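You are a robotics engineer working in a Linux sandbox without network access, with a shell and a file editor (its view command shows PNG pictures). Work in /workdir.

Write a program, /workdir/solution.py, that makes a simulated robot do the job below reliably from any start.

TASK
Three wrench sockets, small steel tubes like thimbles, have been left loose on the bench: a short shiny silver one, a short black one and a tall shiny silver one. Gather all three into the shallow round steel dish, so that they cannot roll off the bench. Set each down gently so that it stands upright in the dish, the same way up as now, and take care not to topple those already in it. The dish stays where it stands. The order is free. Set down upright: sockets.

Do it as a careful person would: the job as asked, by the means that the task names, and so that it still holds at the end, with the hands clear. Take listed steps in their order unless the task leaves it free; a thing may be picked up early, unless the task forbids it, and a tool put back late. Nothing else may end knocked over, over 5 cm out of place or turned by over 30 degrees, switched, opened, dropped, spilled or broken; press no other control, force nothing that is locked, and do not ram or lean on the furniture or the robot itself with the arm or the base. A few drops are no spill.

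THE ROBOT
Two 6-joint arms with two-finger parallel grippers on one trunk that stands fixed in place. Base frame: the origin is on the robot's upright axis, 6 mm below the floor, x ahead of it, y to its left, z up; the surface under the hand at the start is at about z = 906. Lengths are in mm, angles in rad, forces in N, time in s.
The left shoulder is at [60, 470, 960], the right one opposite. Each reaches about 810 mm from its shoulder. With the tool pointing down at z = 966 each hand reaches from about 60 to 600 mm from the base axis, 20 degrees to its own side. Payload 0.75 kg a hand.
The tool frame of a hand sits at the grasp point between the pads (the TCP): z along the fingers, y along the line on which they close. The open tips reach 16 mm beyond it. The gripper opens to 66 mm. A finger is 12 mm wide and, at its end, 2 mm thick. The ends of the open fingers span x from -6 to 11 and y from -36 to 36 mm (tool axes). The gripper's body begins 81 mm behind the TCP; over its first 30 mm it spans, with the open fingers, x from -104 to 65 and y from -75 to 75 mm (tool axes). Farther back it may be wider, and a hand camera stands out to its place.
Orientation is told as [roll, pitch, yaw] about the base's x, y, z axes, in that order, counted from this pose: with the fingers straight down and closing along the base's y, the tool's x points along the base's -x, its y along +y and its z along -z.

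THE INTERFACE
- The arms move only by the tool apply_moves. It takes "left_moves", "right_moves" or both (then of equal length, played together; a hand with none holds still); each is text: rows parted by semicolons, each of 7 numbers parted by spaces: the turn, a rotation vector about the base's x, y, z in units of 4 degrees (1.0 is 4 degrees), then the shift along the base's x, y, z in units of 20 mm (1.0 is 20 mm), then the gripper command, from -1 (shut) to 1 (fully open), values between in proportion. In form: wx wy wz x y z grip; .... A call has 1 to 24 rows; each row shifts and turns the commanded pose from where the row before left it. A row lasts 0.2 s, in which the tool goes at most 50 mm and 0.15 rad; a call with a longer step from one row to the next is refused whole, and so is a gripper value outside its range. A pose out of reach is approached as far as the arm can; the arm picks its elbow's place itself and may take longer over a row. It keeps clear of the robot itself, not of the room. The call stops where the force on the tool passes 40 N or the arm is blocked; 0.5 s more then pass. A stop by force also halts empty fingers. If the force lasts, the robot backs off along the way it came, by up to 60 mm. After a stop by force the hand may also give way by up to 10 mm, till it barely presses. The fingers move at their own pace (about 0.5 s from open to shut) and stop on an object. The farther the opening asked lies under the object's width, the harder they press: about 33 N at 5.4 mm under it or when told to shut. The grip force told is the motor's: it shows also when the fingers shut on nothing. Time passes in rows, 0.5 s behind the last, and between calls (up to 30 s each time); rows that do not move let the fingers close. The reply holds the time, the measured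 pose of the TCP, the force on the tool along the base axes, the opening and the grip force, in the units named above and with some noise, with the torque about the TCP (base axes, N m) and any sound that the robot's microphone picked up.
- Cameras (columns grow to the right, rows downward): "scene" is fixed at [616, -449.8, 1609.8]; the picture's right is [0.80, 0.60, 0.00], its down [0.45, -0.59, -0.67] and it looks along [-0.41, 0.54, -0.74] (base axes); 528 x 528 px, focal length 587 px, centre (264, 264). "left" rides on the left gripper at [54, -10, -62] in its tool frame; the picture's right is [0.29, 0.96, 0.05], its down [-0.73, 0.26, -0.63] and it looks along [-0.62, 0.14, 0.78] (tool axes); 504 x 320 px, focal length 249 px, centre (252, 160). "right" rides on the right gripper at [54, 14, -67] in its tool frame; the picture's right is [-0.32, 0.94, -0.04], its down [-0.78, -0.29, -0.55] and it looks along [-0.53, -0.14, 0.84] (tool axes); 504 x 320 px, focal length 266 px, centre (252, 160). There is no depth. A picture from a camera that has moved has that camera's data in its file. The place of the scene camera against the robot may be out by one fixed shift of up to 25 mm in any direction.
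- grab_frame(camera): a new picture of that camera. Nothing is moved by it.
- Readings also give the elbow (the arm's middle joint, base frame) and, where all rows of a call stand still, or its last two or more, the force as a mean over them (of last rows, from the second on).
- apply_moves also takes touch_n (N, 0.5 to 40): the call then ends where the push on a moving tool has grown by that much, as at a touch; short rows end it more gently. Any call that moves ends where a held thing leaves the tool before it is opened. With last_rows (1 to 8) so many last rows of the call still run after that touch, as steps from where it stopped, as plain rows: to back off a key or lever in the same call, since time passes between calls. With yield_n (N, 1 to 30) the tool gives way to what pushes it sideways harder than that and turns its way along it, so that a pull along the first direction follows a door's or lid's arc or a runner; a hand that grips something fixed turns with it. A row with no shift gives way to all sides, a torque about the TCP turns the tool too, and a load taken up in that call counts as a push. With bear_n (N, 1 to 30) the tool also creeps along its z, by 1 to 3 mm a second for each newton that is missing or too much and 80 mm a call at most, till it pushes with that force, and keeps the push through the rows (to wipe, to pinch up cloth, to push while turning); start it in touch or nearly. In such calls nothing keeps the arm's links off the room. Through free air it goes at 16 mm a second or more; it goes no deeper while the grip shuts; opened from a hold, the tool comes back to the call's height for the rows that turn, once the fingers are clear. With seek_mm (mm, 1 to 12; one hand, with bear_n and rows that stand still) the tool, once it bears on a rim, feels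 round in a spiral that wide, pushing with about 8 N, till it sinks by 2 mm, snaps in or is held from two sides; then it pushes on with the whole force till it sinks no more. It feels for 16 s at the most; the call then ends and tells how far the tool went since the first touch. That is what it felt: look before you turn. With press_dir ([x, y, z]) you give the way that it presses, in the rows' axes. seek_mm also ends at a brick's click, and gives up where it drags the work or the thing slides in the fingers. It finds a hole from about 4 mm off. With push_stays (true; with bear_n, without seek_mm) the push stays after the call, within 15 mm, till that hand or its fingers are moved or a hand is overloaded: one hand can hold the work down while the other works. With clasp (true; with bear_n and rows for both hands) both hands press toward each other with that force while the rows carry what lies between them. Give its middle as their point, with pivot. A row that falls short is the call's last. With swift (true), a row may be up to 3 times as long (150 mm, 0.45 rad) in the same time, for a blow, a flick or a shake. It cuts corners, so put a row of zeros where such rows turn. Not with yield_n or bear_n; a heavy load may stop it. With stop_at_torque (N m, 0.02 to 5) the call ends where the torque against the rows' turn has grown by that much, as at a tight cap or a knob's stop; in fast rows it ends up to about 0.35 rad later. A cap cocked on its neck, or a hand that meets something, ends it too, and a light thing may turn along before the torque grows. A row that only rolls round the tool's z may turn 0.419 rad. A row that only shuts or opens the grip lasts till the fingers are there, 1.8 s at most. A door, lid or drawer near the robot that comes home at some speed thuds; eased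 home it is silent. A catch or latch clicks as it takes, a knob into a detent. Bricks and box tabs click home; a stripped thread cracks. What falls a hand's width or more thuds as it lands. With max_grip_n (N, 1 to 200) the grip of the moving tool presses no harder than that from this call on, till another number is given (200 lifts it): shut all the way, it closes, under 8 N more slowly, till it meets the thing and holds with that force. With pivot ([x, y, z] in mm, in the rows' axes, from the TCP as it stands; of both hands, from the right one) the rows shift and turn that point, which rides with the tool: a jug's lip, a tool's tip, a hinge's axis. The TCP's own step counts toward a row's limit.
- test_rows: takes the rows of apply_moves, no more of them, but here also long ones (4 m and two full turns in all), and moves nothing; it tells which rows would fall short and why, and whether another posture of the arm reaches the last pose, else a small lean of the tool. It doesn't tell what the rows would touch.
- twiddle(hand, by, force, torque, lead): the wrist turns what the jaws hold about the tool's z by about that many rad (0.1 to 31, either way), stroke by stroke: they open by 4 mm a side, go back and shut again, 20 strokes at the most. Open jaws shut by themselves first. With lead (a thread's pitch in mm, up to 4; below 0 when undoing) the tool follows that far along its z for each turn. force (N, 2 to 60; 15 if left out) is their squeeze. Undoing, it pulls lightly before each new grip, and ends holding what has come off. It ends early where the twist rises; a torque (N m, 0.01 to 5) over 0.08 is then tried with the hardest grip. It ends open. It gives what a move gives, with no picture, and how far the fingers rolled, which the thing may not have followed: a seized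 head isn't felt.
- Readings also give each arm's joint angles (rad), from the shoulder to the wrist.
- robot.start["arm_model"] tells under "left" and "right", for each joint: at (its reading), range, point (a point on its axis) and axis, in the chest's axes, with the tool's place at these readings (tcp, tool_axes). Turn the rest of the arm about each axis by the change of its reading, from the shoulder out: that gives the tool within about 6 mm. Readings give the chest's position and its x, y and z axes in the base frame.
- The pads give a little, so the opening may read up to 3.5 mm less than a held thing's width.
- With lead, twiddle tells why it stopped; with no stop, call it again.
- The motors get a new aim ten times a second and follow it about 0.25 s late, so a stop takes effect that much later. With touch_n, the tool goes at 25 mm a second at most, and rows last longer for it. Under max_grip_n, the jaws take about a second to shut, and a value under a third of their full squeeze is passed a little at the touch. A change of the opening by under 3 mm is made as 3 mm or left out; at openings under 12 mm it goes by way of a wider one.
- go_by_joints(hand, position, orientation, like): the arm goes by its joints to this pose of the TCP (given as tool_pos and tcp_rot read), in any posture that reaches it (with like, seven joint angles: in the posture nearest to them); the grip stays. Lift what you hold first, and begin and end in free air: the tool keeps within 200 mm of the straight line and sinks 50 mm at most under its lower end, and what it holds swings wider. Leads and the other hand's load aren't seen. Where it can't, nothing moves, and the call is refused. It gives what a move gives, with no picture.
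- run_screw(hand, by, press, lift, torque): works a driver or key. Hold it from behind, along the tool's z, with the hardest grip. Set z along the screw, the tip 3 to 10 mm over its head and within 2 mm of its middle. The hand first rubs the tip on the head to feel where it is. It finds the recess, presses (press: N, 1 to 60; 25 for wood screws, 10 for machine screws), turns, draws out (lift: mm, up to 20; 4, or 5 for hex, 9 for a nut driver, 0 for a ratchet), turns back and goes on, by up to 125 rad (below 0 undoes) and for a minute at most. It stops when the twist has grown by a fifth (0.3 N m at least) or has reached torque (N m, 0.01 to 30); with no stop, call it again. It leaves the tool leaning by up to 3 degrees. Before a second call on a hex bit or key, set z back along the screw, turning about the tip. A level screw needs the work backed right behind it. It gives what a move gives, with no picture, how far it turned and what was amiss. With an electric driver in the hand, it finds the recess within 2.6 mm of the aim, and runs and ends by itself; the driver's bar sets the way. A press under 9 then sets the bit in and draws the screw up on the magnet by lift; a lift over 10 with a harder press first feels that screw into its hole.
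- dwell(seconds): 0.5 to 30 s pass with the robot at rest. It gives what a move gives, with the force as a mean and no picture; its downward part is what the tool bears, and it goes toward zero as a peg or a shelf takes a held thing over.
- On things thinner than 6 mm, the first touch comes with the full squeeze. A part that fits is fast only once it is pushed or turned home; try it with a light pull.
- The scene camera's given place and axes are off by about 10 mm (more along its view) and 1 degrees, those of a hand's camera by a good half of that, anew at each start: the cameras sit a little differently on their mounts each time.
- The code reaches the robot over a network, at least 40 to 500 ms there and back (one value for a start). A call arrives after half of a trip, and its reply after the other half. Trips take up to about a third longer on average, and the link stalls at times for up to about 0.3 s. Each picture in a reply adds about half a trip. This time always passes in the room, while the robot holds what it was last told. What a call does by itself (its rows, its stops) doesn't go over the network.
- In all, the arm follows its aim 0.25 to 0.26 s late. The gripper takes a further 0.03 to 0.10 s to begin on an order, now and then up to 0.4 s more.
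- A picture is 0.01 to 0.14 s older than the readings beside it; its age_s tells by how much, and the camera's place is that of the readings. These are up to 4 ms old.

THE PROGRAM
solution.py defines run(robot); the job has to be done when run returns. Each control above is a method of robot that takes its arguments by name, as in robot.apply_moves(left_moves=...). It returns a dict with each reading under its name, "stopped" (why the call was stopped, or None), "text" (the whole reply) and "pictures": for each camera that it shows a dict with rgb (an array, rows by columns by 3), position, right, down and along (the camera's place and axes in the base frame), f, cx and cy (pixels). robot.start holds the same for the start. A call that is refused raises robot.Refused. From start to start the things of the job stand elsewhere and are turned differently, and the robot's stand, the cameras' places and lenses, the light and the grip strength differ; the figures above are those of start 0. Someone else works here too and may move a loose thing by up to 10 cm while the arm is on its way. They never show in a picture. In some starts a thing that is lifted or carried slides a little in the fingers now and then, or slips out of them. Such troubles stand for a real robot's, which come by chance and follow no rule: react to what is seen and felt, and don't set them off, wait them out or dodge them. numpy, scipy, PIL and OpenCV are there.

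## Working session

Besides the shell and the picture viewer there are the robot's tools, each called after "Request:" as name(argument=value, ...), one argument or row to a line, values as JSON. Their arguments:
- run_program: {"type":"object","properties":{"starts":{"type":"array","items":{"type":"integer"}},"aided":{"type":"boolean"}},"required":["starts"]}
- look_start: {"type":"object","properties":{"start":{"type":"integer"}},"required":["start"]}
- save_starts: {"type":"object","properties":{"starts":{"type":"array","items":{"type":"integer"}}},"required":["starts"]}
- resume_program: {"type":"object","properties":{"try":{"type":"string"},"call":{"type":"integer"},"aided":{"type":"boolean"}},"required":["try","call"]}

Start 0 reads:
time_s: 0.0
left_tool_pos: [266.4, 115.6, 1121.8]
left_tcp_rot: [0.009, 0.005, 0.0]
left_ft_force: [0.2, -0.5, 1.2]
left_torque: [0.03, 0.04, -0.01]
left_gripper_width: 65.9
left_grasp_force: 0.1
left_joint angles: [1.044, 0.22, 0.0, 1.073, 0.0, 1.859, 1.042]
left_elbow: [122.0, 363.0, 1239.9]
right_tool_pos: [271.7, -102.0, 1120.9]
right_tcp_rot: [-0.011, 0.007, 0.002]
right_ft_force: [1.4, 0.9, -0.5]
right_torque: [-0.01, 0.0, -0.01]
right_gripper_width: 65.9
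right_grasp_force: 0.0
right_joint angles: [1.049, 0.283, 0.0, 0.986, 0.002, 1.887, 1.047]
right_elbow: [130.0, -348.0, 1232.0]
chest position: [0.2, 0.1, 960.1]
chest axes: [[1.0, 0.0, 0.0], [0.0, 1.0, 0.0], [0.0, 0.0, 1.0]]
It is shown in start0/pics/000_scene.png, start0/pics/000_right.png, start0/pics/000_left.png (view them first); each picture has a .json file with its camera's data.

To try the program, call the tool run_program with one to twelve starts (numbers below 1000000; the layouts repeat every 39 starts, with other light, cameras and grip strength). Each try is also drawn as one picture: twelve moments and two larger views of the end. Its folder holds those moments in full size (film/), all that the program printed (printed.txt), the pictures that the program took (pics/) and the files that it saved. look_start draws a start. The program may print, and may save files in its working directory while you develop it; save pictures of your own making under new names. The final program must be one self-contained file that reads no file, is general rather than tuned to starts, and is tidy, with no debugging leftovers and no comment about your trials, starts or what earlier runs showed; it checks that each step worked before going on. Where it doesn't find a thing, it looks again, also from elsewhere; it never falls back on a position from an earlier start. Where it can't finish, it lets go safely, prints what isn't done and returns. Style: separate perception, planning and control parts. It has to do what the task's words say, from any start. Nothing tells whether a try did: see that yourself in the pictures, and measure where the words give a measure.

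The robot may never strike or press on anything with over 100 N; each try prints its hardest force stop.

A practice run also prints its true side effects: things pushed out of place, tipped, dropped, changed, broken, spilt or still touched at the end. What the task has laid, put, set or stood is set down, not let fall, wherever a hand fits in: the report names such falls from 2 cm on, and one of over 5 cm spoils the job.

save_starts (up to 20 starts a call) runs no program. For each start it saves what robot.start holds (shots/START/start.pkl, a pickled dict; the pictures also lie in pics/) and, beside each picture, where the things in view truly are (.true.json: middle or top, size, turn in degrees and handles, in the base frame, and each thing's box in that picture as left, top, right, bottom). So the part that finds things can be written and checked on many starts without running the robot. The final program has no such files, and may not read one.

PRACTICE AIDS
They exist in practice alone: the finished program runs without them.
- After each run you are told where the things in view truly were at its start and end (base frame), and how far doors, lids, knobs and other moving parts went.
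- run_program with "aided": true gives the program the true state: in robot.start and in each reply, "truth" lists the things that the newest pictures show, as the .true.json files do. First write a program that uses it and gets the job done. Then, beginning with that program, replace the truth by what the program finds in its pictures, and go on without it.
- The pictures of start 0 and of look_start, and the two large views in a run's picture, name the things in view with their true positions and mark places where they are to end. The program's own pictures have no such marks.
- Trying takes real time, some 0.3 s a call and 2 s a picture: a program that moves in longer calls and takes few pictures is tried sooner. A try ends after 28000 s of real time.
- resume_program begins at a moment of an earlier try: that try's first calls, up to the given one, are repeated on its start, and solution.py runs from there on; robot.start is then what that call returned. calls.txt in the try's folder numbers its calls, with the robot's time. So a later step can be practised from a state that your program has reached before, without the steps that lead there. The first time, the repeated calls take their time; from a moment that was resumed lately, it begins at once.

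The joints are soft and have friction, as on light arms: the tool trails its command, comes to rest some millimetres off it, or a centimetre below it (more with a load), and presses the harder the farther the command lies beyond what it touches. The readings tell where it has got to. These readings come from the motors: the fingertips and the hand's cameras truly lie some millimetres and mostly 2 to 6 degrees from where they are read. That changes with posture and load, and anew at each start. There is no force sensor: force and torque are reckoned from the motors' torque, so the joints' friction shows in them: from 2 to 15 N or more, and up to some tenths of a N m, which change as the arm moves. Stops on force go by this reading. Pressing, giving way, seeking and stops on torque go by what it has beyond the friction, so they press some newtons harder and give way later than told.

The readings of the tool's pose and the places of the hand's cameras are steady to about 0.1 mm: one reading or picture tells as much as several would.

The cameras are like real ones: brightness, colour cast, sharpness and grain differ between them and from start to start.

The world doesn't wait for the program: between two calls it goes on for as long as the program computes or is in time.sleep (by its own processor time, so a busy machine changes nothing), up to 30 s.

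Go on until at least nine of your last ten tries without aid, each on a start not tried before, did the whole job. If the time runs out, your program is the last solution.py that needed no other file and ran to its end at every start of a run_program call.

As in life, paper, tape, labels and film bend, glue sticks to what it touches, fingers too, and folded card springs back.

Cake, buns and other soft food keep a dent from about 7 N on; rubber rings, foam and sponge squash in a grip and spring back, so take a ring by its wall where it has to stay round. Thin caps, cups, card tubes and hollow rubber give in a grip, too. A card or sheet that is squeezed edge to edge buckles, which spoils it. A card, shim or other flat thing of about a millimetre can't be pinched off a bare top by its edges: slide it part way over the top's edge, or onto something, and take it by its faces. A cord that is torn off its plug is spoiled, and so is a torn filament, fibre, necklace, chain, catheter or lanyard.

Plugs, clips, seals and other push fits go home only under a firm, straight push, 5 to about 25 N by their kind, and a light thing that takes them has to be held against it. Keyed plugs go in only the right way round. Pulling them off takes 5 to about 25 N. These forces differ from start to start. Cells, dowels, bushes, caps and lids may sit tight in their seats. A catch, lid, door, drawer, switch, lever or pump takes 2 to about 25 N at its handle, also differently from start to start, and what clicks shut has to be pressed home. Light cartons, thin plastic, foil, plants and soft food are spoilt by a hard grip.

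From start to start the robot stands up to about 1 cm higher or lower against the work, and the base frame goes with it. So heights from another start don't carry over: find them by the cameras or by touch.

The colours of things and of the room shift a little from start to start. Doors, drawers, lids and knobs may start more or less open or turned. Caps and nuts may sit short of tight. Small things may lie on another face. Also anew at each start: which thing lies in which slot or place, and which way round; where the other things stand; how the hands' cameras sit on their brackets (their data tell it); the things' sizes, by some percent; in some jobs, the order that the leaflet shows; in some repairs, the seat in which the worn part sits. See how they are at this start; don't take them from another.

```bash
cd /workdir && ls -laR . | head -50 && cat start0/pics/*.json; nproc; python3 -c "import cv2, scipy, numpy; print(cv2.__version__, scipy.__version__, numpy.__version__)"; pip list 2>/dev/null
```

```text
.:
total 16
drwxr-xr-x  4 agent agent 4096 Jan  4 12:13 .
drwxr-xr-x 22 root  root  4096 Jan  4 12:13 ..
drwxr-xr-x  2 agent agent 4096 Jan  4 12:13 pics
drwxr-xr-x  3 agent agent 4096 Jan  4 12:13 start0

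./pics:
total 8
drwxr-xr-x 2 agent agent 4096 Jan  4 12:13 .
drwxr-xr-x 4 agent agent 4096 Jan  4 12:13 ..

./start0:
total 12
drwxr-xr-x 3 agent agent 4096 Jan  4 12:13 .
drwxr-xr-x 4 agent agent 4096 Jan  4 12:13 ..
drwxr-xr-x 2 agent agent 4096 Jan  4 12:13 pics

./start0/pics:
total 808
drwxr-xr-x 2 agent agent   4096 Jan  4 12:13 .
drwxr-xr-x 3 agent agent   4096 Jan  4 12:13 ..
-rw-r--r-- 1 agent agent    197 Jan  1  1970 000_left.json
-rw-r--r-- 1 agent agent 239224 Jan  1  1970 000_left.png
-rw-r--r-- 1 agent agent    197 Jan  1  1970 000_right.json
-rw-r--r-- 1 agent agent 195093 Jan  1  1970 000_right.png
-rw-r--r-- 1 agent agent    195 Jan  1  1970 000_scene.json
-rw-r--r-- 1 agent agent 366983 Jan  1  1970 000_scene.png
{"position": [212.8, 103.6, 1184.3], "right": [-0.2874, 0.9567, -0.0457], "down": [0.7374, 0.2515, 0.6269], "along": [0.6112, 0.1464, -0.7778], "f": 248.6, "cx": 252.0, "cy": 160.0, "age_s": 0.126}{"position": [218.5, -87.8, 1187.2], "right": [0.3239, 0.9457, 0.0284], "down": [0.7874, -0.2862, 0.5459], "along": [0.5244, -0.1544, -0.8374], "f": 266.0, "cx": 252.0, "cy": 160.0, "age_s": 0.114}{"position": [616.0, -449.8, 1609.8], "right": [0.7979, 0.6028, 0.0], "down": [0.446, -0.5904, -0.6727], "along": [-0.4055, 0.5368, -0.7399], "f": 587.3, "cx": 264.0, "cy": 264.0, "age_s": 0.123}2
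4.12.0 1.16.1 2.3.5
```

View /workdir/start0/pics/000_scene.png

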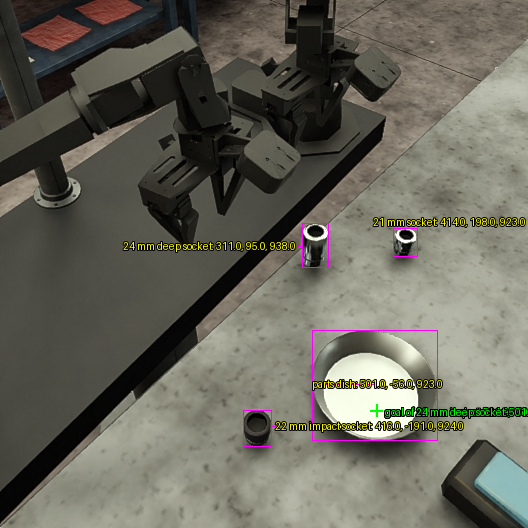

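View /workdir/start0/pics/000_right.png

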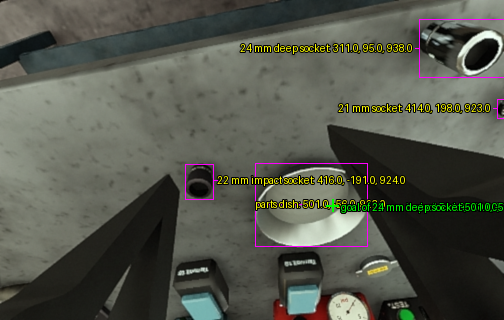

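View /workdir/start0/pics/000_left.png

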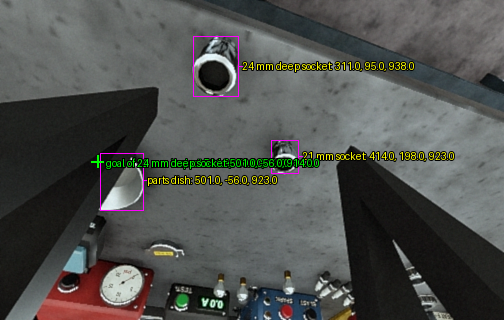

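Request:
save_starts(
  starts=[0,1,2,3,4,5,6,7,8,9,10,11,12,13,14,15,16,17,18,19],
)

```text
shots/0: start.pkl, pics/000_scene.true.json, pics/000_right.true.json, pics/000_left.true.json
shots/1: start.pkl, pics/000_scene.true.json, pics/000_right.true.json, pics/000_left.true.json
shots/2: start.pkl, pics/000_scene.true.json, pics/000_right.true.json, pics/000_left.true.json
shots/3: start.pkl, pics/000_scene.true.json, pics/000_right.true.json, pics/000_left.true.json
shots/4: start.pkl, pics/000_scene.true.json, pics/000_right.true.json, pics/000_left.true.json
shots/5: start.pkl, pics/000_scene.true.json, pics/000_right.true.json, pics/000_left.true.json
shots/6: start.pkl, pics/000_scene.true.json, pics/000_right.true.json, pics/000_left.true.json
shots/7: start.pkl, pics/000_scene.true.json, pics/000_right.true.json, pics/000_left.true.json
shots/8: start.pkl, pics/000_scene.true.json, pics/000_right.true.json, pics/000_left.true.json
shots/9: start.pkl, pics/000_scene.true.json, pics/000_right.true.json, pics/000_left.true.json
shots/10: start.pkl, pics/000_scene.true.json, pics/000_right.true.json, pics/000_left.true.json
shots/11: start.pkl, pics/000_scene.true.json, pics/000_right.true.json, pics/000_left.true.json
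shots/12: start.pkl, pics/000_scene.true.json, pics/000_right.true.json, pics/000_left.true.json
shots/13: start.pkl, pics/000_scene.true.json, pics/000_right.true.json, pics/000_left.true.json
shots/14: start.pkl, pics/000_scene.true.json, pics/000_right.true.json, pics/000_left.true.json
shots/15: start.pkl, pics/000_scene.true.json, pics/000_right.true.json, pics/000_left.true.json
shots/16: start.pkl, pics/000_scene.true.json, pics/000_right.true.json, pics/000_left.true.json
shots/17: start.pkl, pics/000_scene.true.json, pics/000_right.true.json, pics/000_left.true.json
shots/18: start.pkl, pics/000_scene.true.json, pics/000_right.true.json, pics/000_left.true.json
shots/19: start.pkl, pics/000_scene.true.json, pics/000_right.true.json, pics/000_left.true.json
```

```bash
cd /workdir && ls -R shots/0; cat shots/0/pics/000_scene.true.json; echo; cat shots/0/pics/000_left.true.json; python3 -c "
import pickle
d=pickle.load(open('shots/0/start.pkl','rb'))
for k,v in d.items():
    if k=='pictures':
        for c,p in v.items(): print(c,{a:(b if a!='rgb' else (b.shape,b.dtype)) for a,b in p.items()})
    else: print(k,repr(v))
"; python3 --version; python3 -c "import torch" ; python3 -c "import sklearn"; python3 -c "import matplotlib"; which gcc g++ cc; free -g
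```

```text
shots/0:
pics
start.pkl

shots/0/pics:
000_left.json
000_left.png
000_left.true.json
000_right.json
000_right.png
000_right.true.json
000_scene.json
000_scene.png
000_scene.true.json
{"time_s": 0.0, "things": [{"name": "21 mm socket", "centre": [414.0, 198.0, 923.0], "size": [33.0, 33.0, 34.0], "yaw": 100.0, "tilt": 0, "foot_top_z": [906.0, 941.0], "box": [393, 228, 417, 256]}, {"name": "parts dish", "centre": [501.0, -56.0, 923.0], "size": [158.0, 154.0, 33.0], "yaw": 171.0, "tilt": 0, "foot_top_z": [906.0, 939.0], "box": [312, 330, 437, 440]}, {"name": "22 mm impact socket", "centre": [416.0, -191.0, 924.0], "size": [34.0, 34.0, 35.0], "yaw": -158.0, "tilt": 0, "foot_top_z": [906.0, 941.0], "box": [243, 410, 271, 446]}, {"name": "24 mm deep socket", "centre": [311.0, 95.0, 938.0], "size": [37.0, 37.0, 64.0], "yaw": 83.0, "tilt": 0, "foot_top_z": [906.0, 970.0], "box": [302, 223, 328, 267]}]}
{"time_s": 0.0, "things": [{"name": "21 mm socket", "centre": [414.0, 198.0, 923.0], "size": [33.0, 33.0, 34.0], "yaw": 100.0, "tilt": 0, "foot_top_z": [906.0, 941.0], "box": [271, 140, 298, 173]}, {"name": "parts dish", "centre": [501.0, -56.0, 923.0], "size": [158.0, 154.0, 33.0], "yaw": 171.0, "tilt": 0, "foot_top_z": [906.0, 939.0], "box": [100, 153, 143, 210]}, {"name": "22 mm impact socket", "centre": [416.0, -191.0, 924.0], "size": [34.0, 34.0, 35.0], "yaw": -158.0, "tilt": 0, "foot_top_z": [906.0, 941.0]}, {"name": "24 mm deep socket", "centre": [311.0, 95.0, 938.0], "size": [37.0, 37.0, 64.0], "yaw": 83.0, "tilt": 0, "foot_top_z": [906.0, 970.0], "box": [193, 36, 238, 96]}]}stopped None
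text 'time_s: 0.0\nleft_tool_pos: [266.4, 115.6, 1121.8]\nleft_tcp_rot: [0.009, 0.005, 0.0]\nleft_ft_force: [0.2, -0.5, 1.2]\nleft_torque: [0.03, 0.04, -0.01]\nleft_gripper_width: 65.9\nleft_grasp_force: 0.1\nleft_joint angles: [1.044, 0.22, 0.0, 1.073, 0.0, 1.859, 1.042]\nleft_elbow: [122.0, 363.0, 1239.9]\nright_tool_pos: [271.7, -102.0, 1120.9]\nright_tcp_rot: [-0.011, 0.007, 0.002]\nright_ft_force: [1.4, 0.9, -0.5]\nright_torque: [-0.01, 0.0, -0.01]\nright_gripper_width: 65.9\nright_grasp_force: 0.0\nright_joint angles: [1.049, 0.283, 0.0, 0.986, 0.002, 1.887, 1.047]\nright_elbow: [130.0, -348.0, 1232.0]\nchest position: [0.2, 0.1, 960.1]\nchest axes: [[1.0, 0.0, 0.0], [0.0, 1.0, 0.0], [0.0, 0.0, 1.0]]'
time_s 0.0
left_tool_pos [266.4, 115.6, 1121.8]
left_tcp_rot [0.009, 0.005, 0.0]
left_ft_force [0.2, -0.5, 1.2]
left_torque [0.03, 0.04, -0.01]
left_gripper_width 65.9
left_grasp_force 0.1
left_joint angles [1.044, 0.22, 0.0, 1.073, 0.0, 1.859, 1.042]
left_elbow [122.0, 363.0, 1239.9]
right_tool_pos [271.7, -102.0, 1120.9]
right_tcp_rot [-0.011, 0.007, 0.002]
right_ft_force [1.4, 0.9, -0.5]
right_torque [-0.01, 0.0, -0.01]
right_gripper_width 65.9
right_grasp_force 0.0
right_joint angles [1.049, 0.283, 0.0, 0.986, 0.002, 1.887, 1.047]
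right_elbow [130.0, -348.0, 1232.0]
chest position [0.2, 0.1, 960.1]
chest axes [[1.0, 0.0, 0.0], [0.0, 1.0, 0.0], [0.0, 0.0, 1.0]]
scene {'position': array([ 616. , -449.8, 1609.8]), 'right': array([0.7979, 0.6028, 0.    ]), 'down': array([ 0.446 , -0.5904, -0.6727]), 'along': array([-0.4055,  0.5368, -0.7399]), 'f': 587.3, 'cx': 264.0, 'cy': 264.0, 'age_s': 0.123, 'rgb': ((528, 528, 3), dtype('uint8'))}
right {'position': array([ 218.5,  -87.8, 1187.2]), 'right': array([0.3239, 0.9457, 0.0284]), 'down': array([ 0.7874, -0.2862,  0.5459]), 'along': array([ 0.5244, -0.1544, -0.8374]), 'f': 266.0, 'cx': 252.0, 'cy': 160.0, 'age_s': 0.114, 'rgb': ((320, 504, 3), dtype('uint8'))}
left {'position': array([ 212.8,  103.6, 1184.3]), 'right': array([-0.2874,  0.9567, -0.0457]), 'down': array([0.7374, 0.2515, 0.6269]), 'along': array([ 0.6112,  0.1464, -0.7778]), 'f': 248.6, 'cx': 252.0, 'cy': 160.0, 'age_s': 0.126, 'rgb': ((320, 504, 3), dtype('uint8'))}
arm_model {'left': {'at': [1.04353, 0.22061, 0.0, 1.07338, 0.00017, 1.85808, 1.04196], 'range': [[-3.05433, 3.05433], [-1.81514, 1.22173], [0.0, 0.0], [0.03491, 3.10669], [-3.05433, 3.05433], [-1.8326, 2.19911], [-3.05433, 3.05433]], 'point': [[60.0, 470.0, -48.1], [60.0, 470.0, 0.0], [60.0, 470.0, 0.0], [122.3, 363.1, 279.7], [219.1, 196.8, 334.4], [267.5, 113.7, 361.7], [266.9, 114.6, 257.0]], 'axis': [[0.0, 0.0, -1.0], [0.8642, 0.5032, 0.0], [0.0, 0.0, 0.0], [0.8642, 0.5032, 0.0], [-0.484, 0.8313, -0.2734], [0.8642, 0.5031, -0.0002], [0.0054, -0.0089, 0.9999]], 'slides': [False, False, False, False, False, False, False], 'tcp': [266.5, 115.5, 162.0], 'tool_axes': [[-1.0, 0.0008, 0.0046], [0.0008, 1.0, 0.0089], [-0.0046, 0.0089, -1.0]]}, 'right': {'at': [1.04824, 0.28222, 0.0, 0.98611, 0.00227, 1.886, 1.04667], 'range': [[-3.05433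, 3.05433], [-1.81514, 1.22173], [0.0, 0.0], [0.03491, 3.10669], [-3.05433, 3.05433], [-1.8326, 2.19911], [-3.05433, 3.05433]], 'point': [[60.0, -470.0, -48.0], [60.0, -470.0, 0.0], [60.0, -470.0, 0.0], [130.2, -348.0, 271.5], [225.5, -182.6, 331.1], [273.2, -99.8, 360.9], [272.3, -100.9, 256.1]], 'axis': [[0.0, 0.0, 1.0], [-0.8666, 0.499, 0.0], [0.0, 0.0, 0.0], [-0.8666, 0.499, 0.0], [0.4764, 0.8273, 0.2978], [-0.8669, 0.4985, 0.0021], [-0.0083, -0.0101, -0.9999]], 'slides': [False, False, False, False, False, False, False], 'tcp': [271.6, -101.9, 161.1], 'tool_axes': [[-1.0, -0.0015, 0.0075], [-0.0016, 0.9999, -0.0101], [-0.0075, -0.0101, -0.9999]]}}
Python 3.13.15
               total        used        free      shared  buff/cache   available
Mem:               3           0           3           0           0           3
Swap:              0           0           0Traceback (most recent call last):
  File "<string>", line 1, in <module>
    import torch
ModuleNotFoundError: No module named 'torch'
Traceback (most recent call last):
  File "<string>", line 1, in <module>
    import sklearn
ModuleNotFoundError: No module named 'sklearn'
Traceback (most recent call last):
  File "<string>", line 1, in <module>
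    import matplotlib
ModuleNotFoundError: No module named 'matplotlib'
which: no gcc in (/usr/local/sbin:/usr/local/bin:/usr/sbin:/usr/bin:/sbin:/bin)
which: no g++ in (/usr/local/sbin:/usr/local/bin:/usr/sbin:/usr/bin:/sbin:/bin)
which: no cc in (/usr/local/sbin:/usr/local/bin:/usr/sbin:/usr/bin:/sbin:/bin)
```

```bash
cd /workdir && mkdir -p tmp && cat > tmp/mont.py <<'E'
import pickle,sys,numpy as np,cv2
ims=[pickle.load(open(f'shots/{i}/start.pkl','rb'))['pictures']['scene']['rgb'] for i in range(20)]
for j in range(2):
    g=ims[j*10:j*10+10]+[np.zeros_like(ims[0])]*2
    m=np.vstack([np.hstack(g[r*4:r*4+4]) for r in range(3)])
    cv2.imwrite(f'tmp/m{j}.png',m[:,:,::-1])
E
python3 tmp/mont.py
```

```text
(no output)
```

View /workdir/tmp/m0.png

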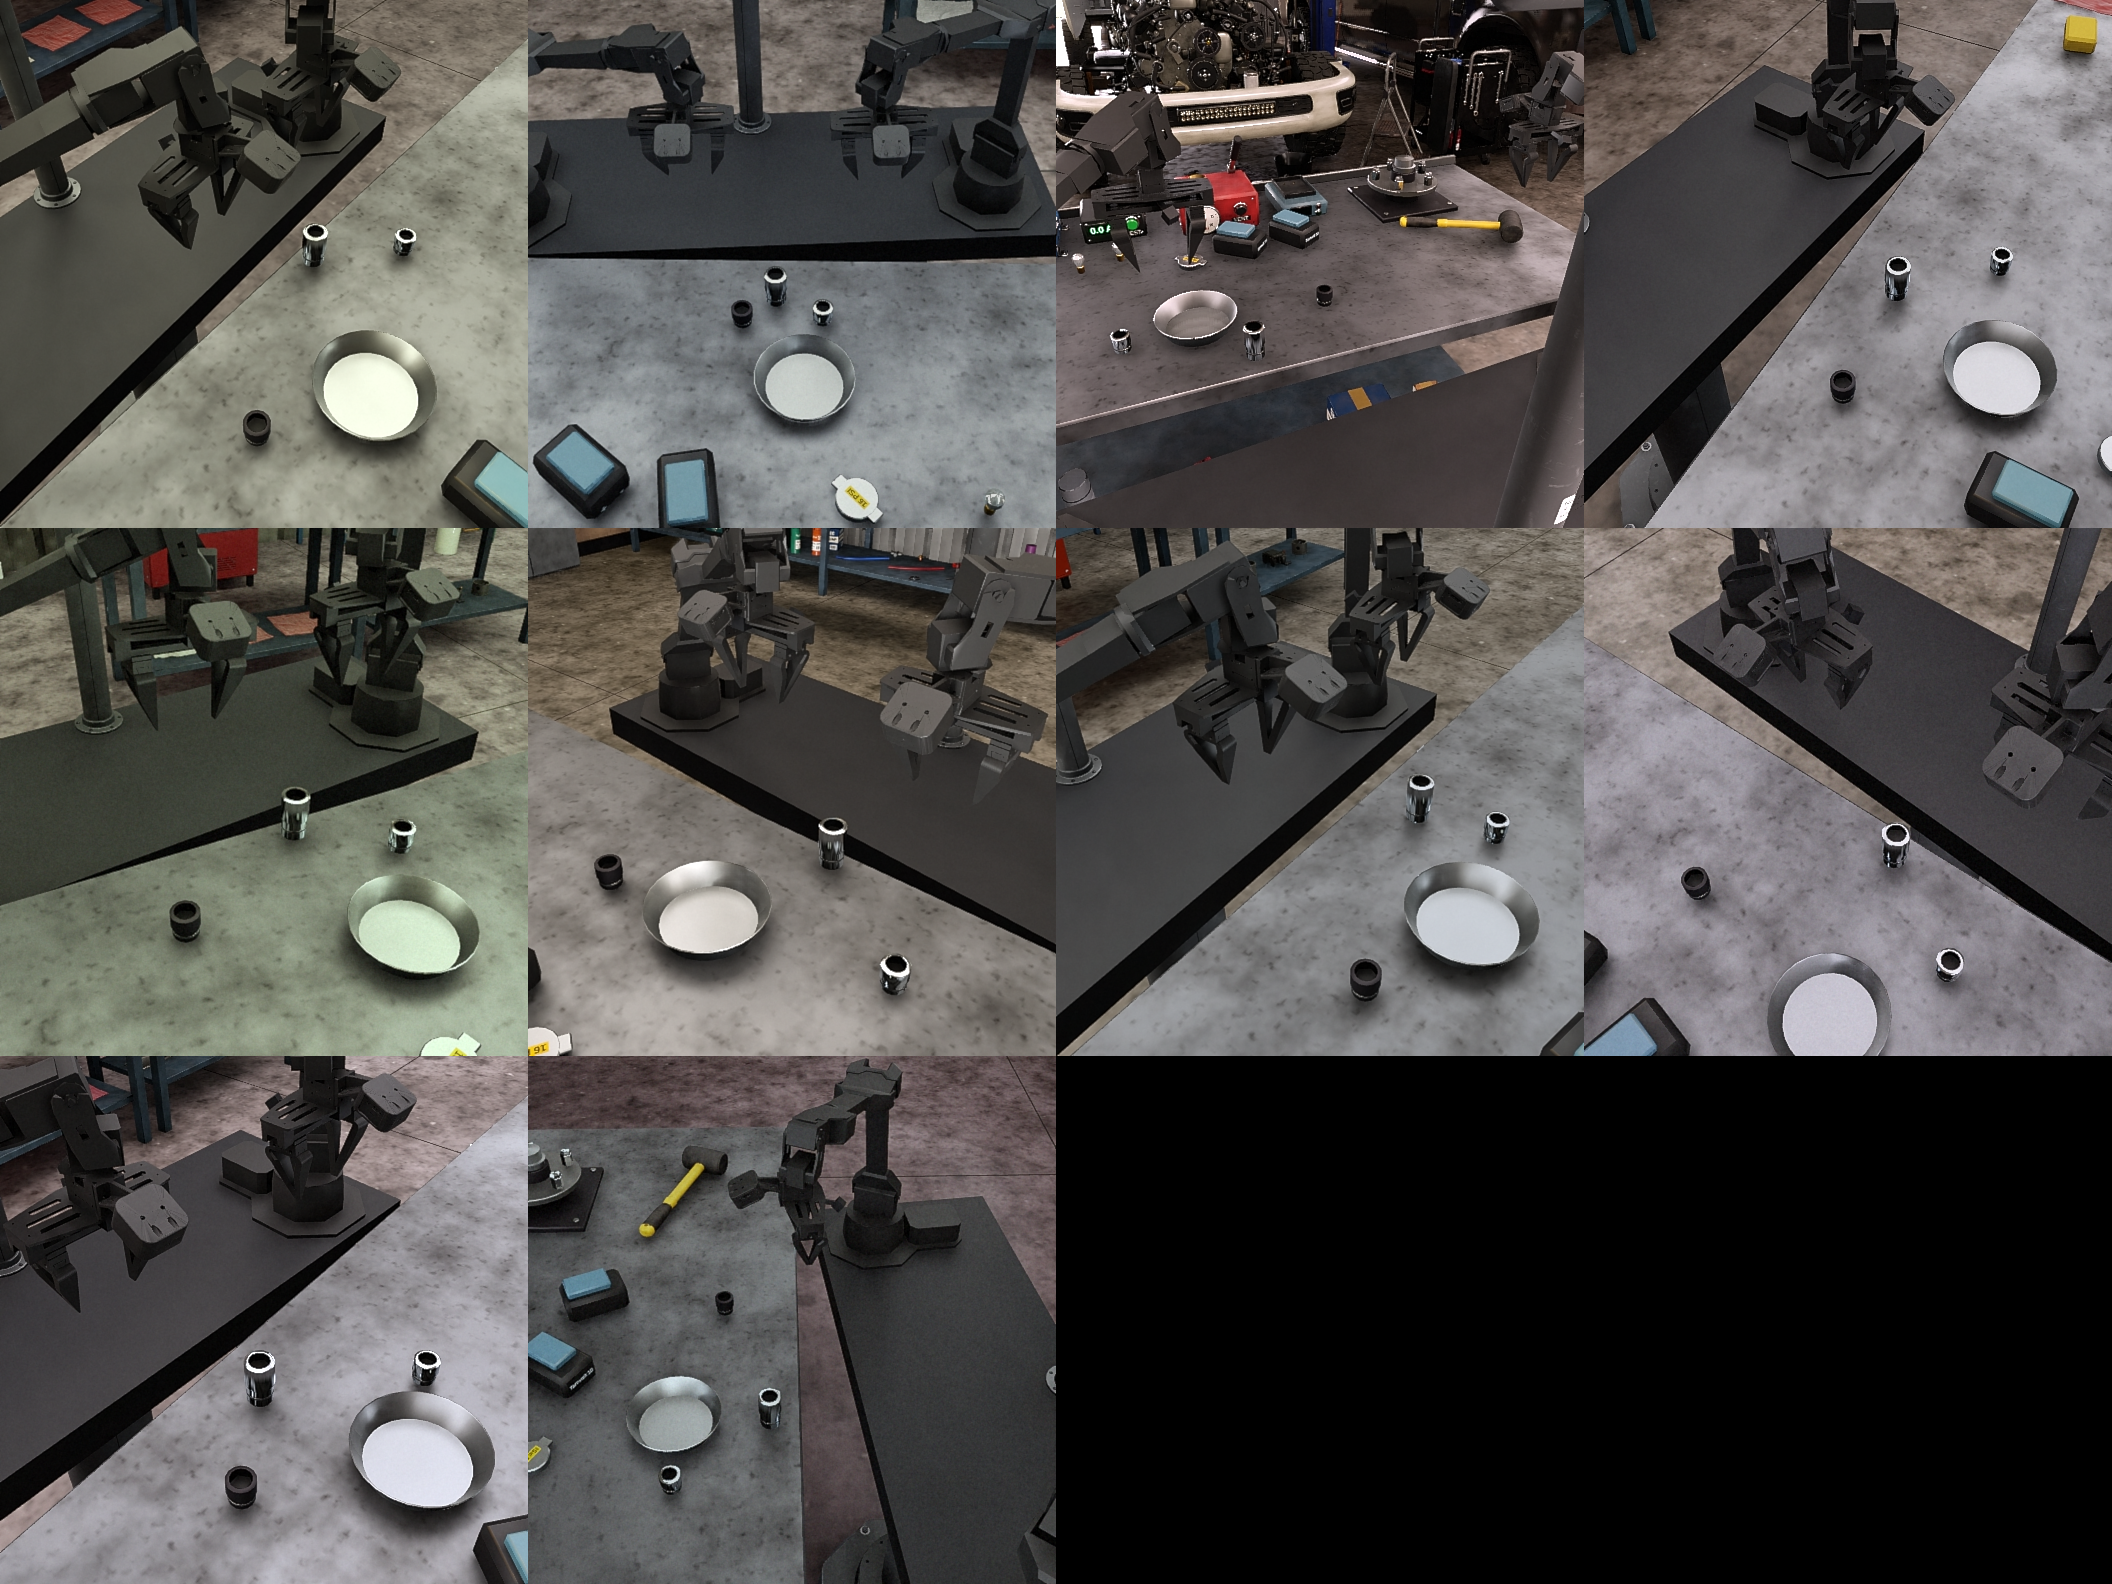

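View /workdir/tmp/m1.png

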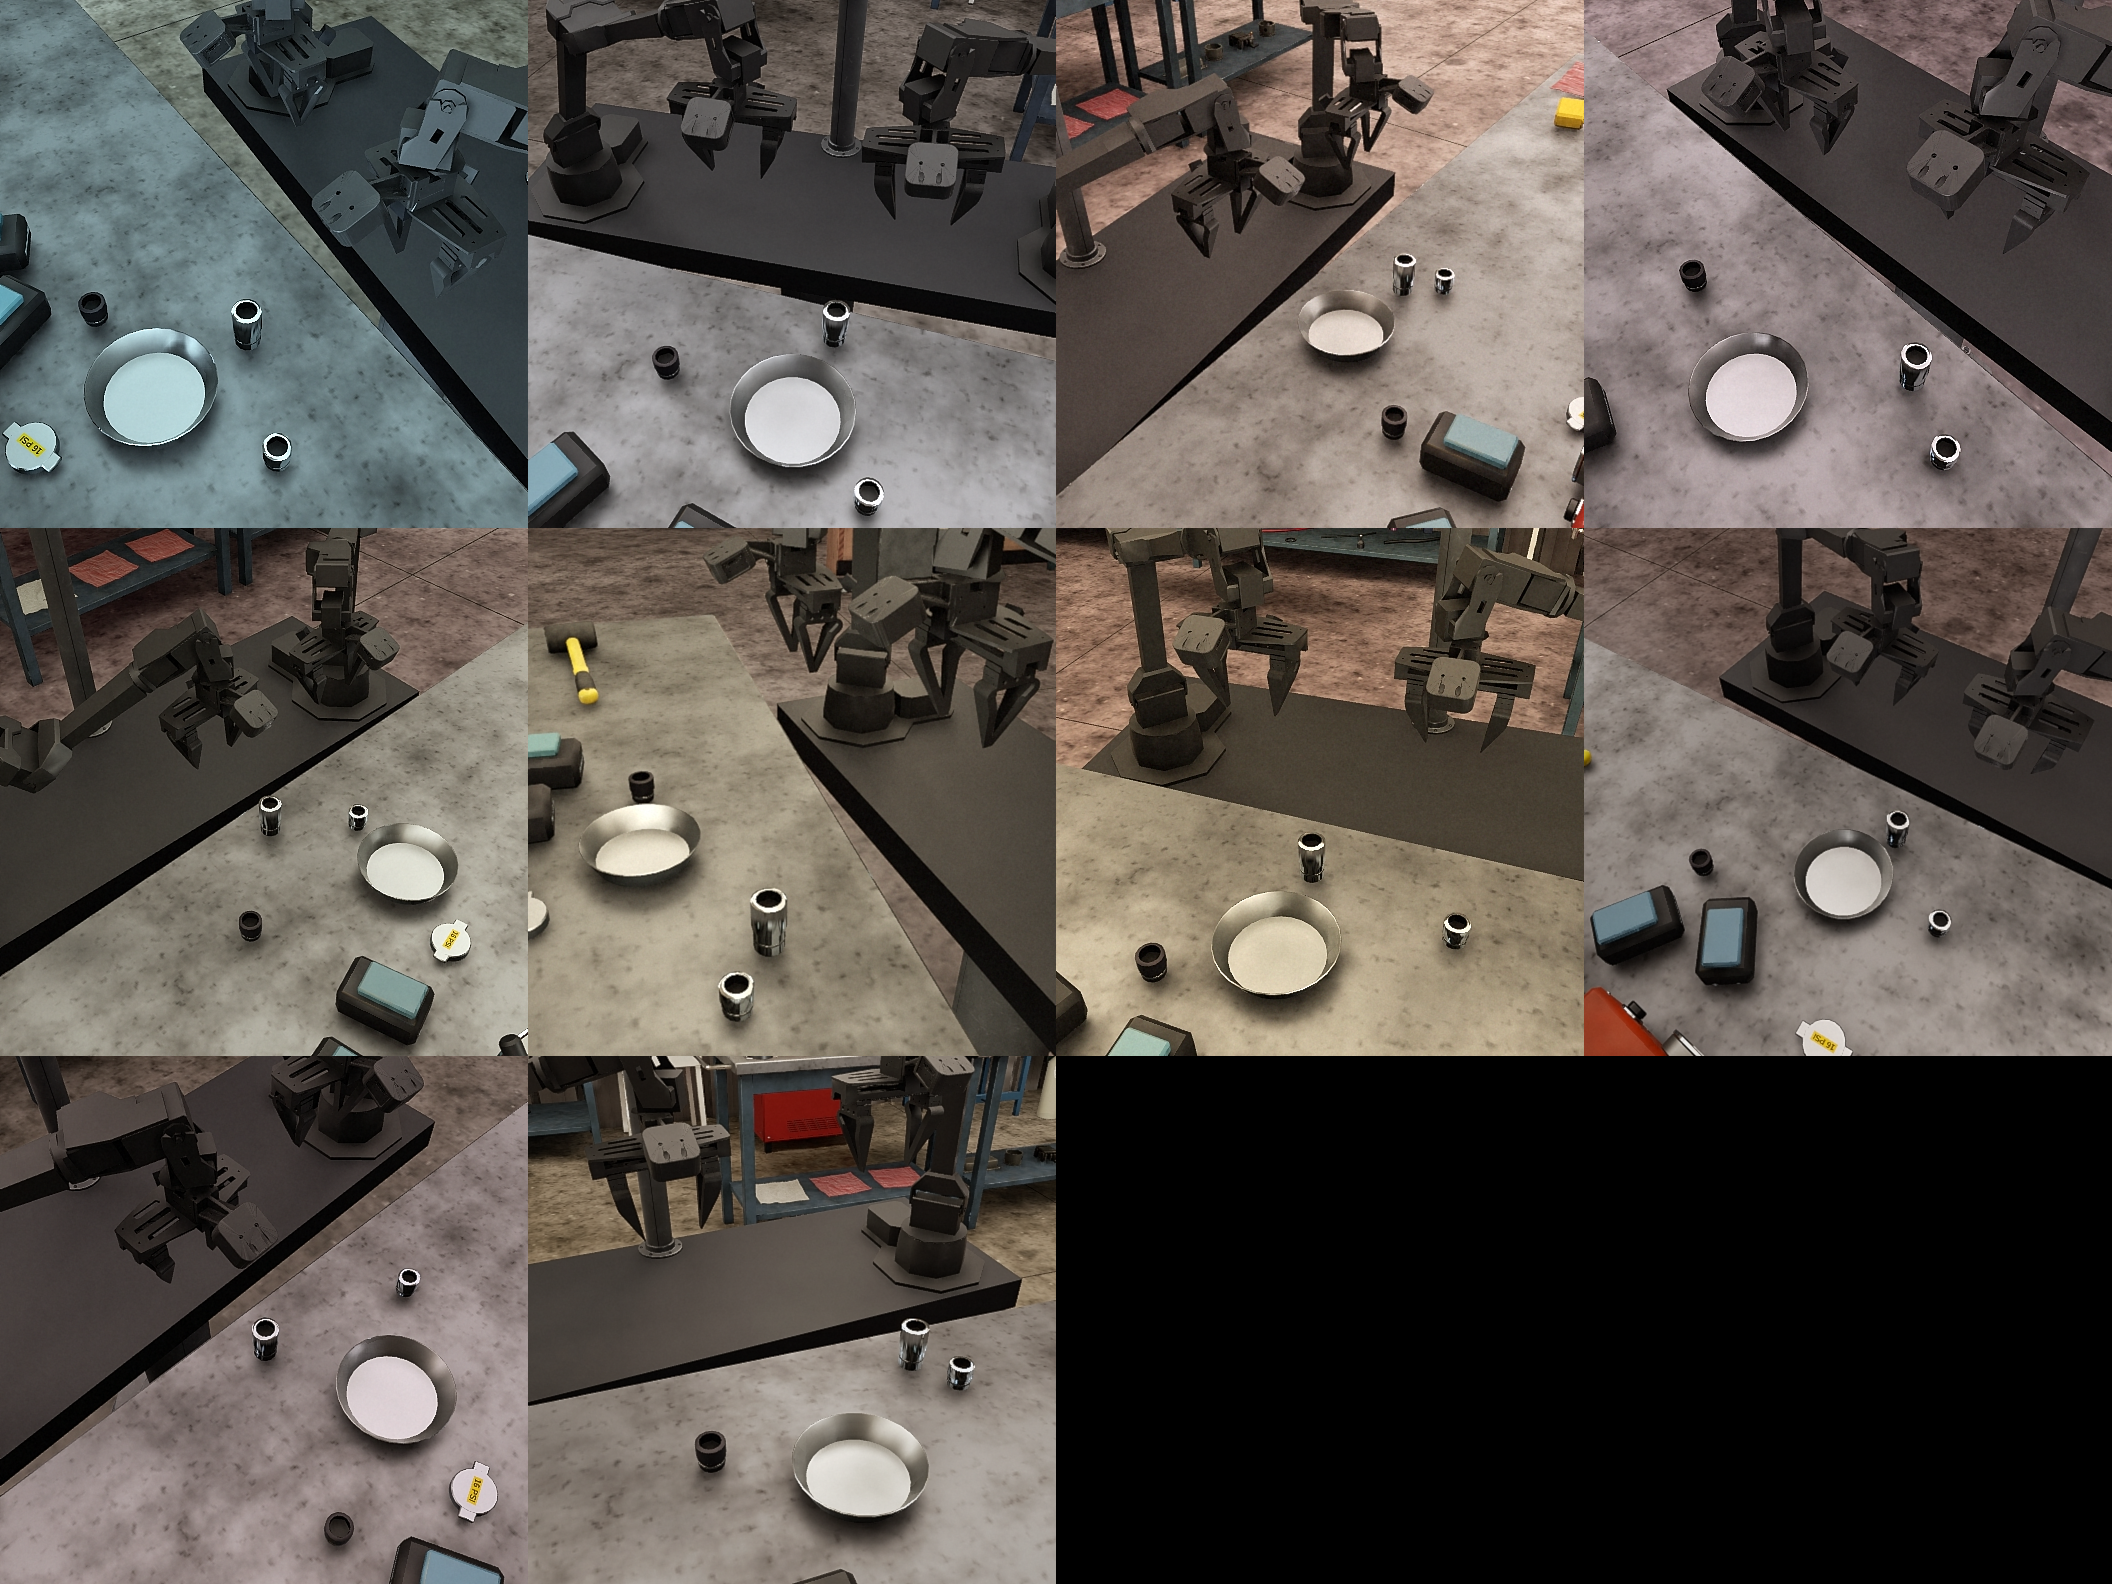

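```bash
cd /workdir && cat > tmp/tr.py <<'E'
import pickle,json,numpy as np,cv2,glob,os
for i in sorted(int(os.path.basename(p)) for p in glob.glob('shots/*')):
    d=pickle.load(open(f'shots/{i}/start.pkl','rb'))
    t=json.load(open(f'shots/{i}/pics/000_scene.true.json'))['things']
    print(i,'L',d['left_tool_pos'],d['left_tcp_rot'],'R',d['right_tool_pos'],'cam',d['scene']['position'],d['scene']['f'], d['chest position'], d['arm_model']['left']['point'][1])
    for o in t: print('    ',o['name'],o['centre'],o['size'],o['foot_top_z'],o['tilt'],o.get('box'))
ims=[]
for i in range(10):
    d=pickle.load(open(f'shots/{i}/start.pkl','rb'))['pictures']
    ims+= [d['right']['rgb'],d['left']['rgb']]
print(set(i.shape for i in ims))
m=np.vstack([np.hstack(ims[r*4:r*4+4]) for r in range(5)])
cv2.imwrite(f'tmp/h.png',m[:,:,::-1])
E
python3 tmp/tr.py
```

```text
Traceback (most recent call last):
  File "/workdir/tmp/tr.py", line 5, in <module>
    print(i,'L',d['left_tool_pos'],d['left_tcp_rot'],'R',d['right_tool_pos'],'cam',d['scene']['position'],d['scene']['f'], d['chest position'], d['arm_model']['left']['point'][1])
                                                                                   ~^^^^^^^^^
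KeyError: 'scene'
```

View /workdir/tmp/h.png

```text
The path /workdir/tmp/h.png does not exist. Please provide a valid path.
```

```bash
cd /workdir && sed -i "s/d\['scene'\]/d['pictures']['scene']/g" tmp/tr.py && python3 tmp/tr.py
```

```text
0 L [266.4, 115.6, 1121.8] [0.009, 0.005, 0.0] R [271.7, -102.0, 1120.9] cam [ 616.  -449.8 1609.8] 587.3 [0.2, 0.1, 960.1] [60.0, 470.0, 0.0]
     21 mm socket [414.0, 198.0, 923.0] [33.0, 33.0, 34.0] [906.0, 941.0] 0 [393, 228, 417, 256]
     parts dish [501.0, -56.0, 923.0] [158.0, 154.0, 33.0] [906.0, 939.0] 0 [312, 330, 437, 440]
     22 mm impact socket [416.0, -191.0, 924.0] [34.0, 34.0, 35.0] [906.0, 941.0] 0 [243, 410, 271, 446]
     24 mm deep socket [311.0, 95.0, 938.0] [37.0, 37.0, 64.0] [906.0, 970.0] 0 [302, 223, 328, 267]
1 L [294.0, 198.4, 1116.1] [0.011, 0.009, 0.0] R [275.5, -92.2, 1115.5] cam [1108.1   14.8 1839.8] 725.3 [-0.0, 0.0, 959.9] [60.0, 470.0, 0.0]
     21 mm socket [411.0, 108.0, 919.0] [33.0, 33.0, 34.0] [901.0, 936.0] 0 [285, 299, 305, 327]
     parts dish [536.0, 71.0, 917.0] [150.0, 147.0, 31.0] [901.0, 933.0] 0 [226, 334, 328, 422]
     22 mm impact socket [408.0, -21.0, 919.0] [34.0, 34.0, 35.0] [901.0, 936.0] 0 [203, 300, 225, 328]
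     24 mm deep socket [365.0, 35.0, 933.0] [37.0, 37.0, 64.0] [901.0, 965.0] 0 [236, 266, 259, 307]
2 L [270.0, 230.3, 1156.0] [0.005, 0.005, 0.0] R [300.4, -470.0, 1157.2] cam [-367.9  267.2 1515.7] 517.7 [-0.1, 0.0, 960.0] [60.0, 470.0, 0.0]
     21 mm socket [428.0, 317.0, 914.0] [33.0, 33.0, 34.0] [897.0, 931.0] 0 [54, 329, 76, 354]
     parts dish [442.0, 177.0, 913.0] [156.0, 152.0, 33.0] [897.0, 929.0] 0 [98, 291, 181, 347]
     22 mm impact socket [418.0, -81.0, 914.0] [34.0, 34.0, 35.0] [897.0, 931.0] 0 [260, 285, 277, 307]
     24 mm deep socket [316.0, 99.0, 929.0] [37.0, 37.0, 64.0] [897.0, 961.0] 0 [187, 321, 209, 361]
     rubber mallet [578.0, -539.0, 924.0] [305.0, 97.0, 55.0] [897.0, 952.0] 0 [344, 210, 468, 243]
3 L [299.0, 191.4, 1116.2] [0.01, 0.007, 0.0] R [300.1, -470.3, 1157.8] cam [ 717.  -460.6 1760.7] 725.3 [-0.1, 0.1, 960.0] [60.0, 470.0, 0.0]
     21 mm socket [490.0, 291.0, 918.0] [33.0, 33.0, 34.0] [901.0, 935.0] 0 [406, 247, 429, 276]
     parts dish [578.0, 109.0, 917.0] [153.0, 149.0, 32.0] [901.0, 933.0] 0 [359, 320, 473, 417]
     22 mm impact socket [420.0, -33.0, 918.0] [34.0, 34.0, 35.0] [901.0, 936.0] 0 [246, 370, 272, 404]
     24 mm deep socket [384.0, 158.0, 933.0] [37.0, 37.0, 64.0] [901.0, 965.0] 0 [301, 256, 327, 301]
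4 L [300.7, 188.4, 1116.8] [0.011, 0.009, 0.0] R [284.2, -58.0, 1115.6] cam [ 843.2 -317.8 1469.8] 654.5 [-0.0, 0.0, 960.1] [60.0, 470.0, 0.0]
     21 mm socket [402.0, 188.0, 919.0] [33.0, 33.0, 34.0] [902.0, 936.0] 0 [388, 291, 416, 326]
     parts dish [525.0, 92.0, 917.0] [144.0, 141.0, 30.0] [902.0, 932.0] 0 [347, 346, 480, 452]
     22 mm impact socket [390.0, -117.0, 919.0] [34.0, 34.0, 35.0] [902.0, 936.0] 0 [169, 372, 201, 415]
     24 mm deep socket [308.0, 84.0, 934.0] [37.0, 37.0, 64.0] [902.0, 966.0] 0 [281, 259, 310, 313]
     radiator cap [666.0, 13.0, 909.0] [78.0, 57.0, 14.0] [902.0, 916.0] 0 [419, 505, 481, 528]
5 L [330.9, 255.6, 1107.5] [0.007, 0.009, -0.002] R [287.8, -40.0, 1106.3] cam [ 820.6  476.8 1463.1] 626.8 [-0.1, 0.1, 960.0] [60.0, 470.0, 0.0]
     21 mm socket [417.0, 280.0, 910.0] [33.0, 33.0, 34.0] [893.0, 927.0] 0 [351, 425, 384, 467]
     parts dish [488.0, 61.0, 909.0] [153.0, 150.0, 32.0] [893.0, 925.0] 0 [114, 333, 244, 433]
     22 mm impact socket [527.0, -84.0, 910.0] [34.0, 34.0, 35.0] [893.0, 927.0] 0 [66, 326, 95, 362]
     24 mm deep socket [303.0, 103.0, 925.0] [37.0, 37.0, 64.0] [893.0, 957.0] 0 [290, 289, 320, 342]
6 L [292.4, 201.2, 1111.4] [0.012, 0.009, 0.0] R [283.9, -60.7, 1111.0] cam [ 687.4 -428.2 1513.6] 640.2 [0.1, 0.1, 960.1] [60.0, 470.0, 0.0]
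     21 mm socket [477.0, 210.0, 914.0] [33.0, 33.0, 34.0] [897.0, 931.0] 0 [427, 283, 454, 316]
     parts dish [520.0, 46.0, 913.0] [157.0, 153.0, 33.0] [897.0, 929.0] 0 [348, 334, 484, 443]
     22 mm impact socket [470.0, -101.0, 914.0] [34.0, 34.0, 35.0] [897.0, 931.0] 0 [294, 430, 326, 474]
     24 mm deep socket [368.0, 186.0, 929.0] [37.0, 37.0, 64.0] [897.0, 961.0] 0 [350, 246, 378, 295]
7 L [268.9, 230.9, 1169.9] [0.007, 0.007, 0.0] R [283.2, -64.1, 1118.9] cam [ 674.5  330.5 1680.8] 631.4 [-0.1, -0.1, 959.8] [60.0, 470.0, 0.0]
     21 mm socket [380.0, 226.0, 922.0] [33.0, 33.0, 34.0] [905.0, 939.0] 0 [351, 420, 381, 454]
     parts dish [519.0, 160.0, 920.0] [142.0, 138.0, 30.0] [905.0, 935.0] 0 [182, 425, 308, 528]
     22 mm impact socket [512.0, -85.0, 922.0] [34.0, 34.0, 35.0] [905.0, 940.0] 0 [97, 339, 127, 372]
     24 mm deep socket [303.0, 77.0, 937.0] [37.0, 37.0, 64.0] [905.0, 969.0] 0 [297, 294, 327, 340]
8 L [294.8, 197.1, 1112.5] [0.009, 0.007, 0.0] R [272.8, -99.1, 1111.5] cam [ 747.3 -381.9 1536.3] 687.9 [-0.1, 0.2, 960.1] [60.0, 470.0, 0.0]
     21 mm socket [483.0, 193.0, 914.0] [33.0, 33.0, 34.0] [897.0, 931.0] 0 [412, 294, 441, 330]
     parts dish [549.0, 79.0, 914.0] [157.0, 153.0, 33.0] [897.0, 930.0] 0 [349, 335, 495, 455]
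     22 mm impact socket [436.0, -86.0, 914.0] [34.0, 34.0, 35.0] [897.0, 932.0] 0 [225, 410, 257, 454]
     24 mm deep socket [353.0, 31.0, 929.0] [37.0, 37.0, 64.0] [897.0, 961.0] 0 [244, 294, 275, 351]
     radiator cap [676.0, 197.0, 904.0] [78.0, 57.0, 14.0] [897.0, 911.0] 0 None
9 L [317.2, 730.7, 1098.8] [-0.025, 0.026, 0.0] R [265.9, -116.6, 1111.9] cam [ 411.1  780.8 1836.9] 725.3 [-0.0, 0.1, 959.9] [60.0, 470.0, 0.0]
     21 mm socket [509.0, 165.0, 914.0] [33.0, 33.0, 34.0] [897.0, 931.0] 0 [130, 409, 154, 439]
     parts dish [501.0, 46.0, 913.0] [153.0, 149.0, 32.0] [897.0, 929.0] 0 [98, 320, 194, 399]
     22 mm impact socket [403.0, -215.0, 914.0] [34.0, 34.0, 35.0] [897.0, 931.0] 0 [187, 235, 206, 260]
     24 mm deep socket [348.0, 62.0, 929.0] [37.0, 37.0, 64.0] [897.0, 961.0] 0 [230, 332, 253, 373]Traceback (most recent call last):
  File "/workdir/tmp/tr.py", line 6, in <module>
    for o in t: print('    ',o['name'],o['centre'],o['size'],o['foot_top_z'],o['tilt'],o.get('box'))
                                                   ~^^^^^^^^
KeyError: 'size'
```

View /workdir/tmp/h.png

```text
The path /workdir/tmp/h.png does not exist. Please provide a valid path.
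```

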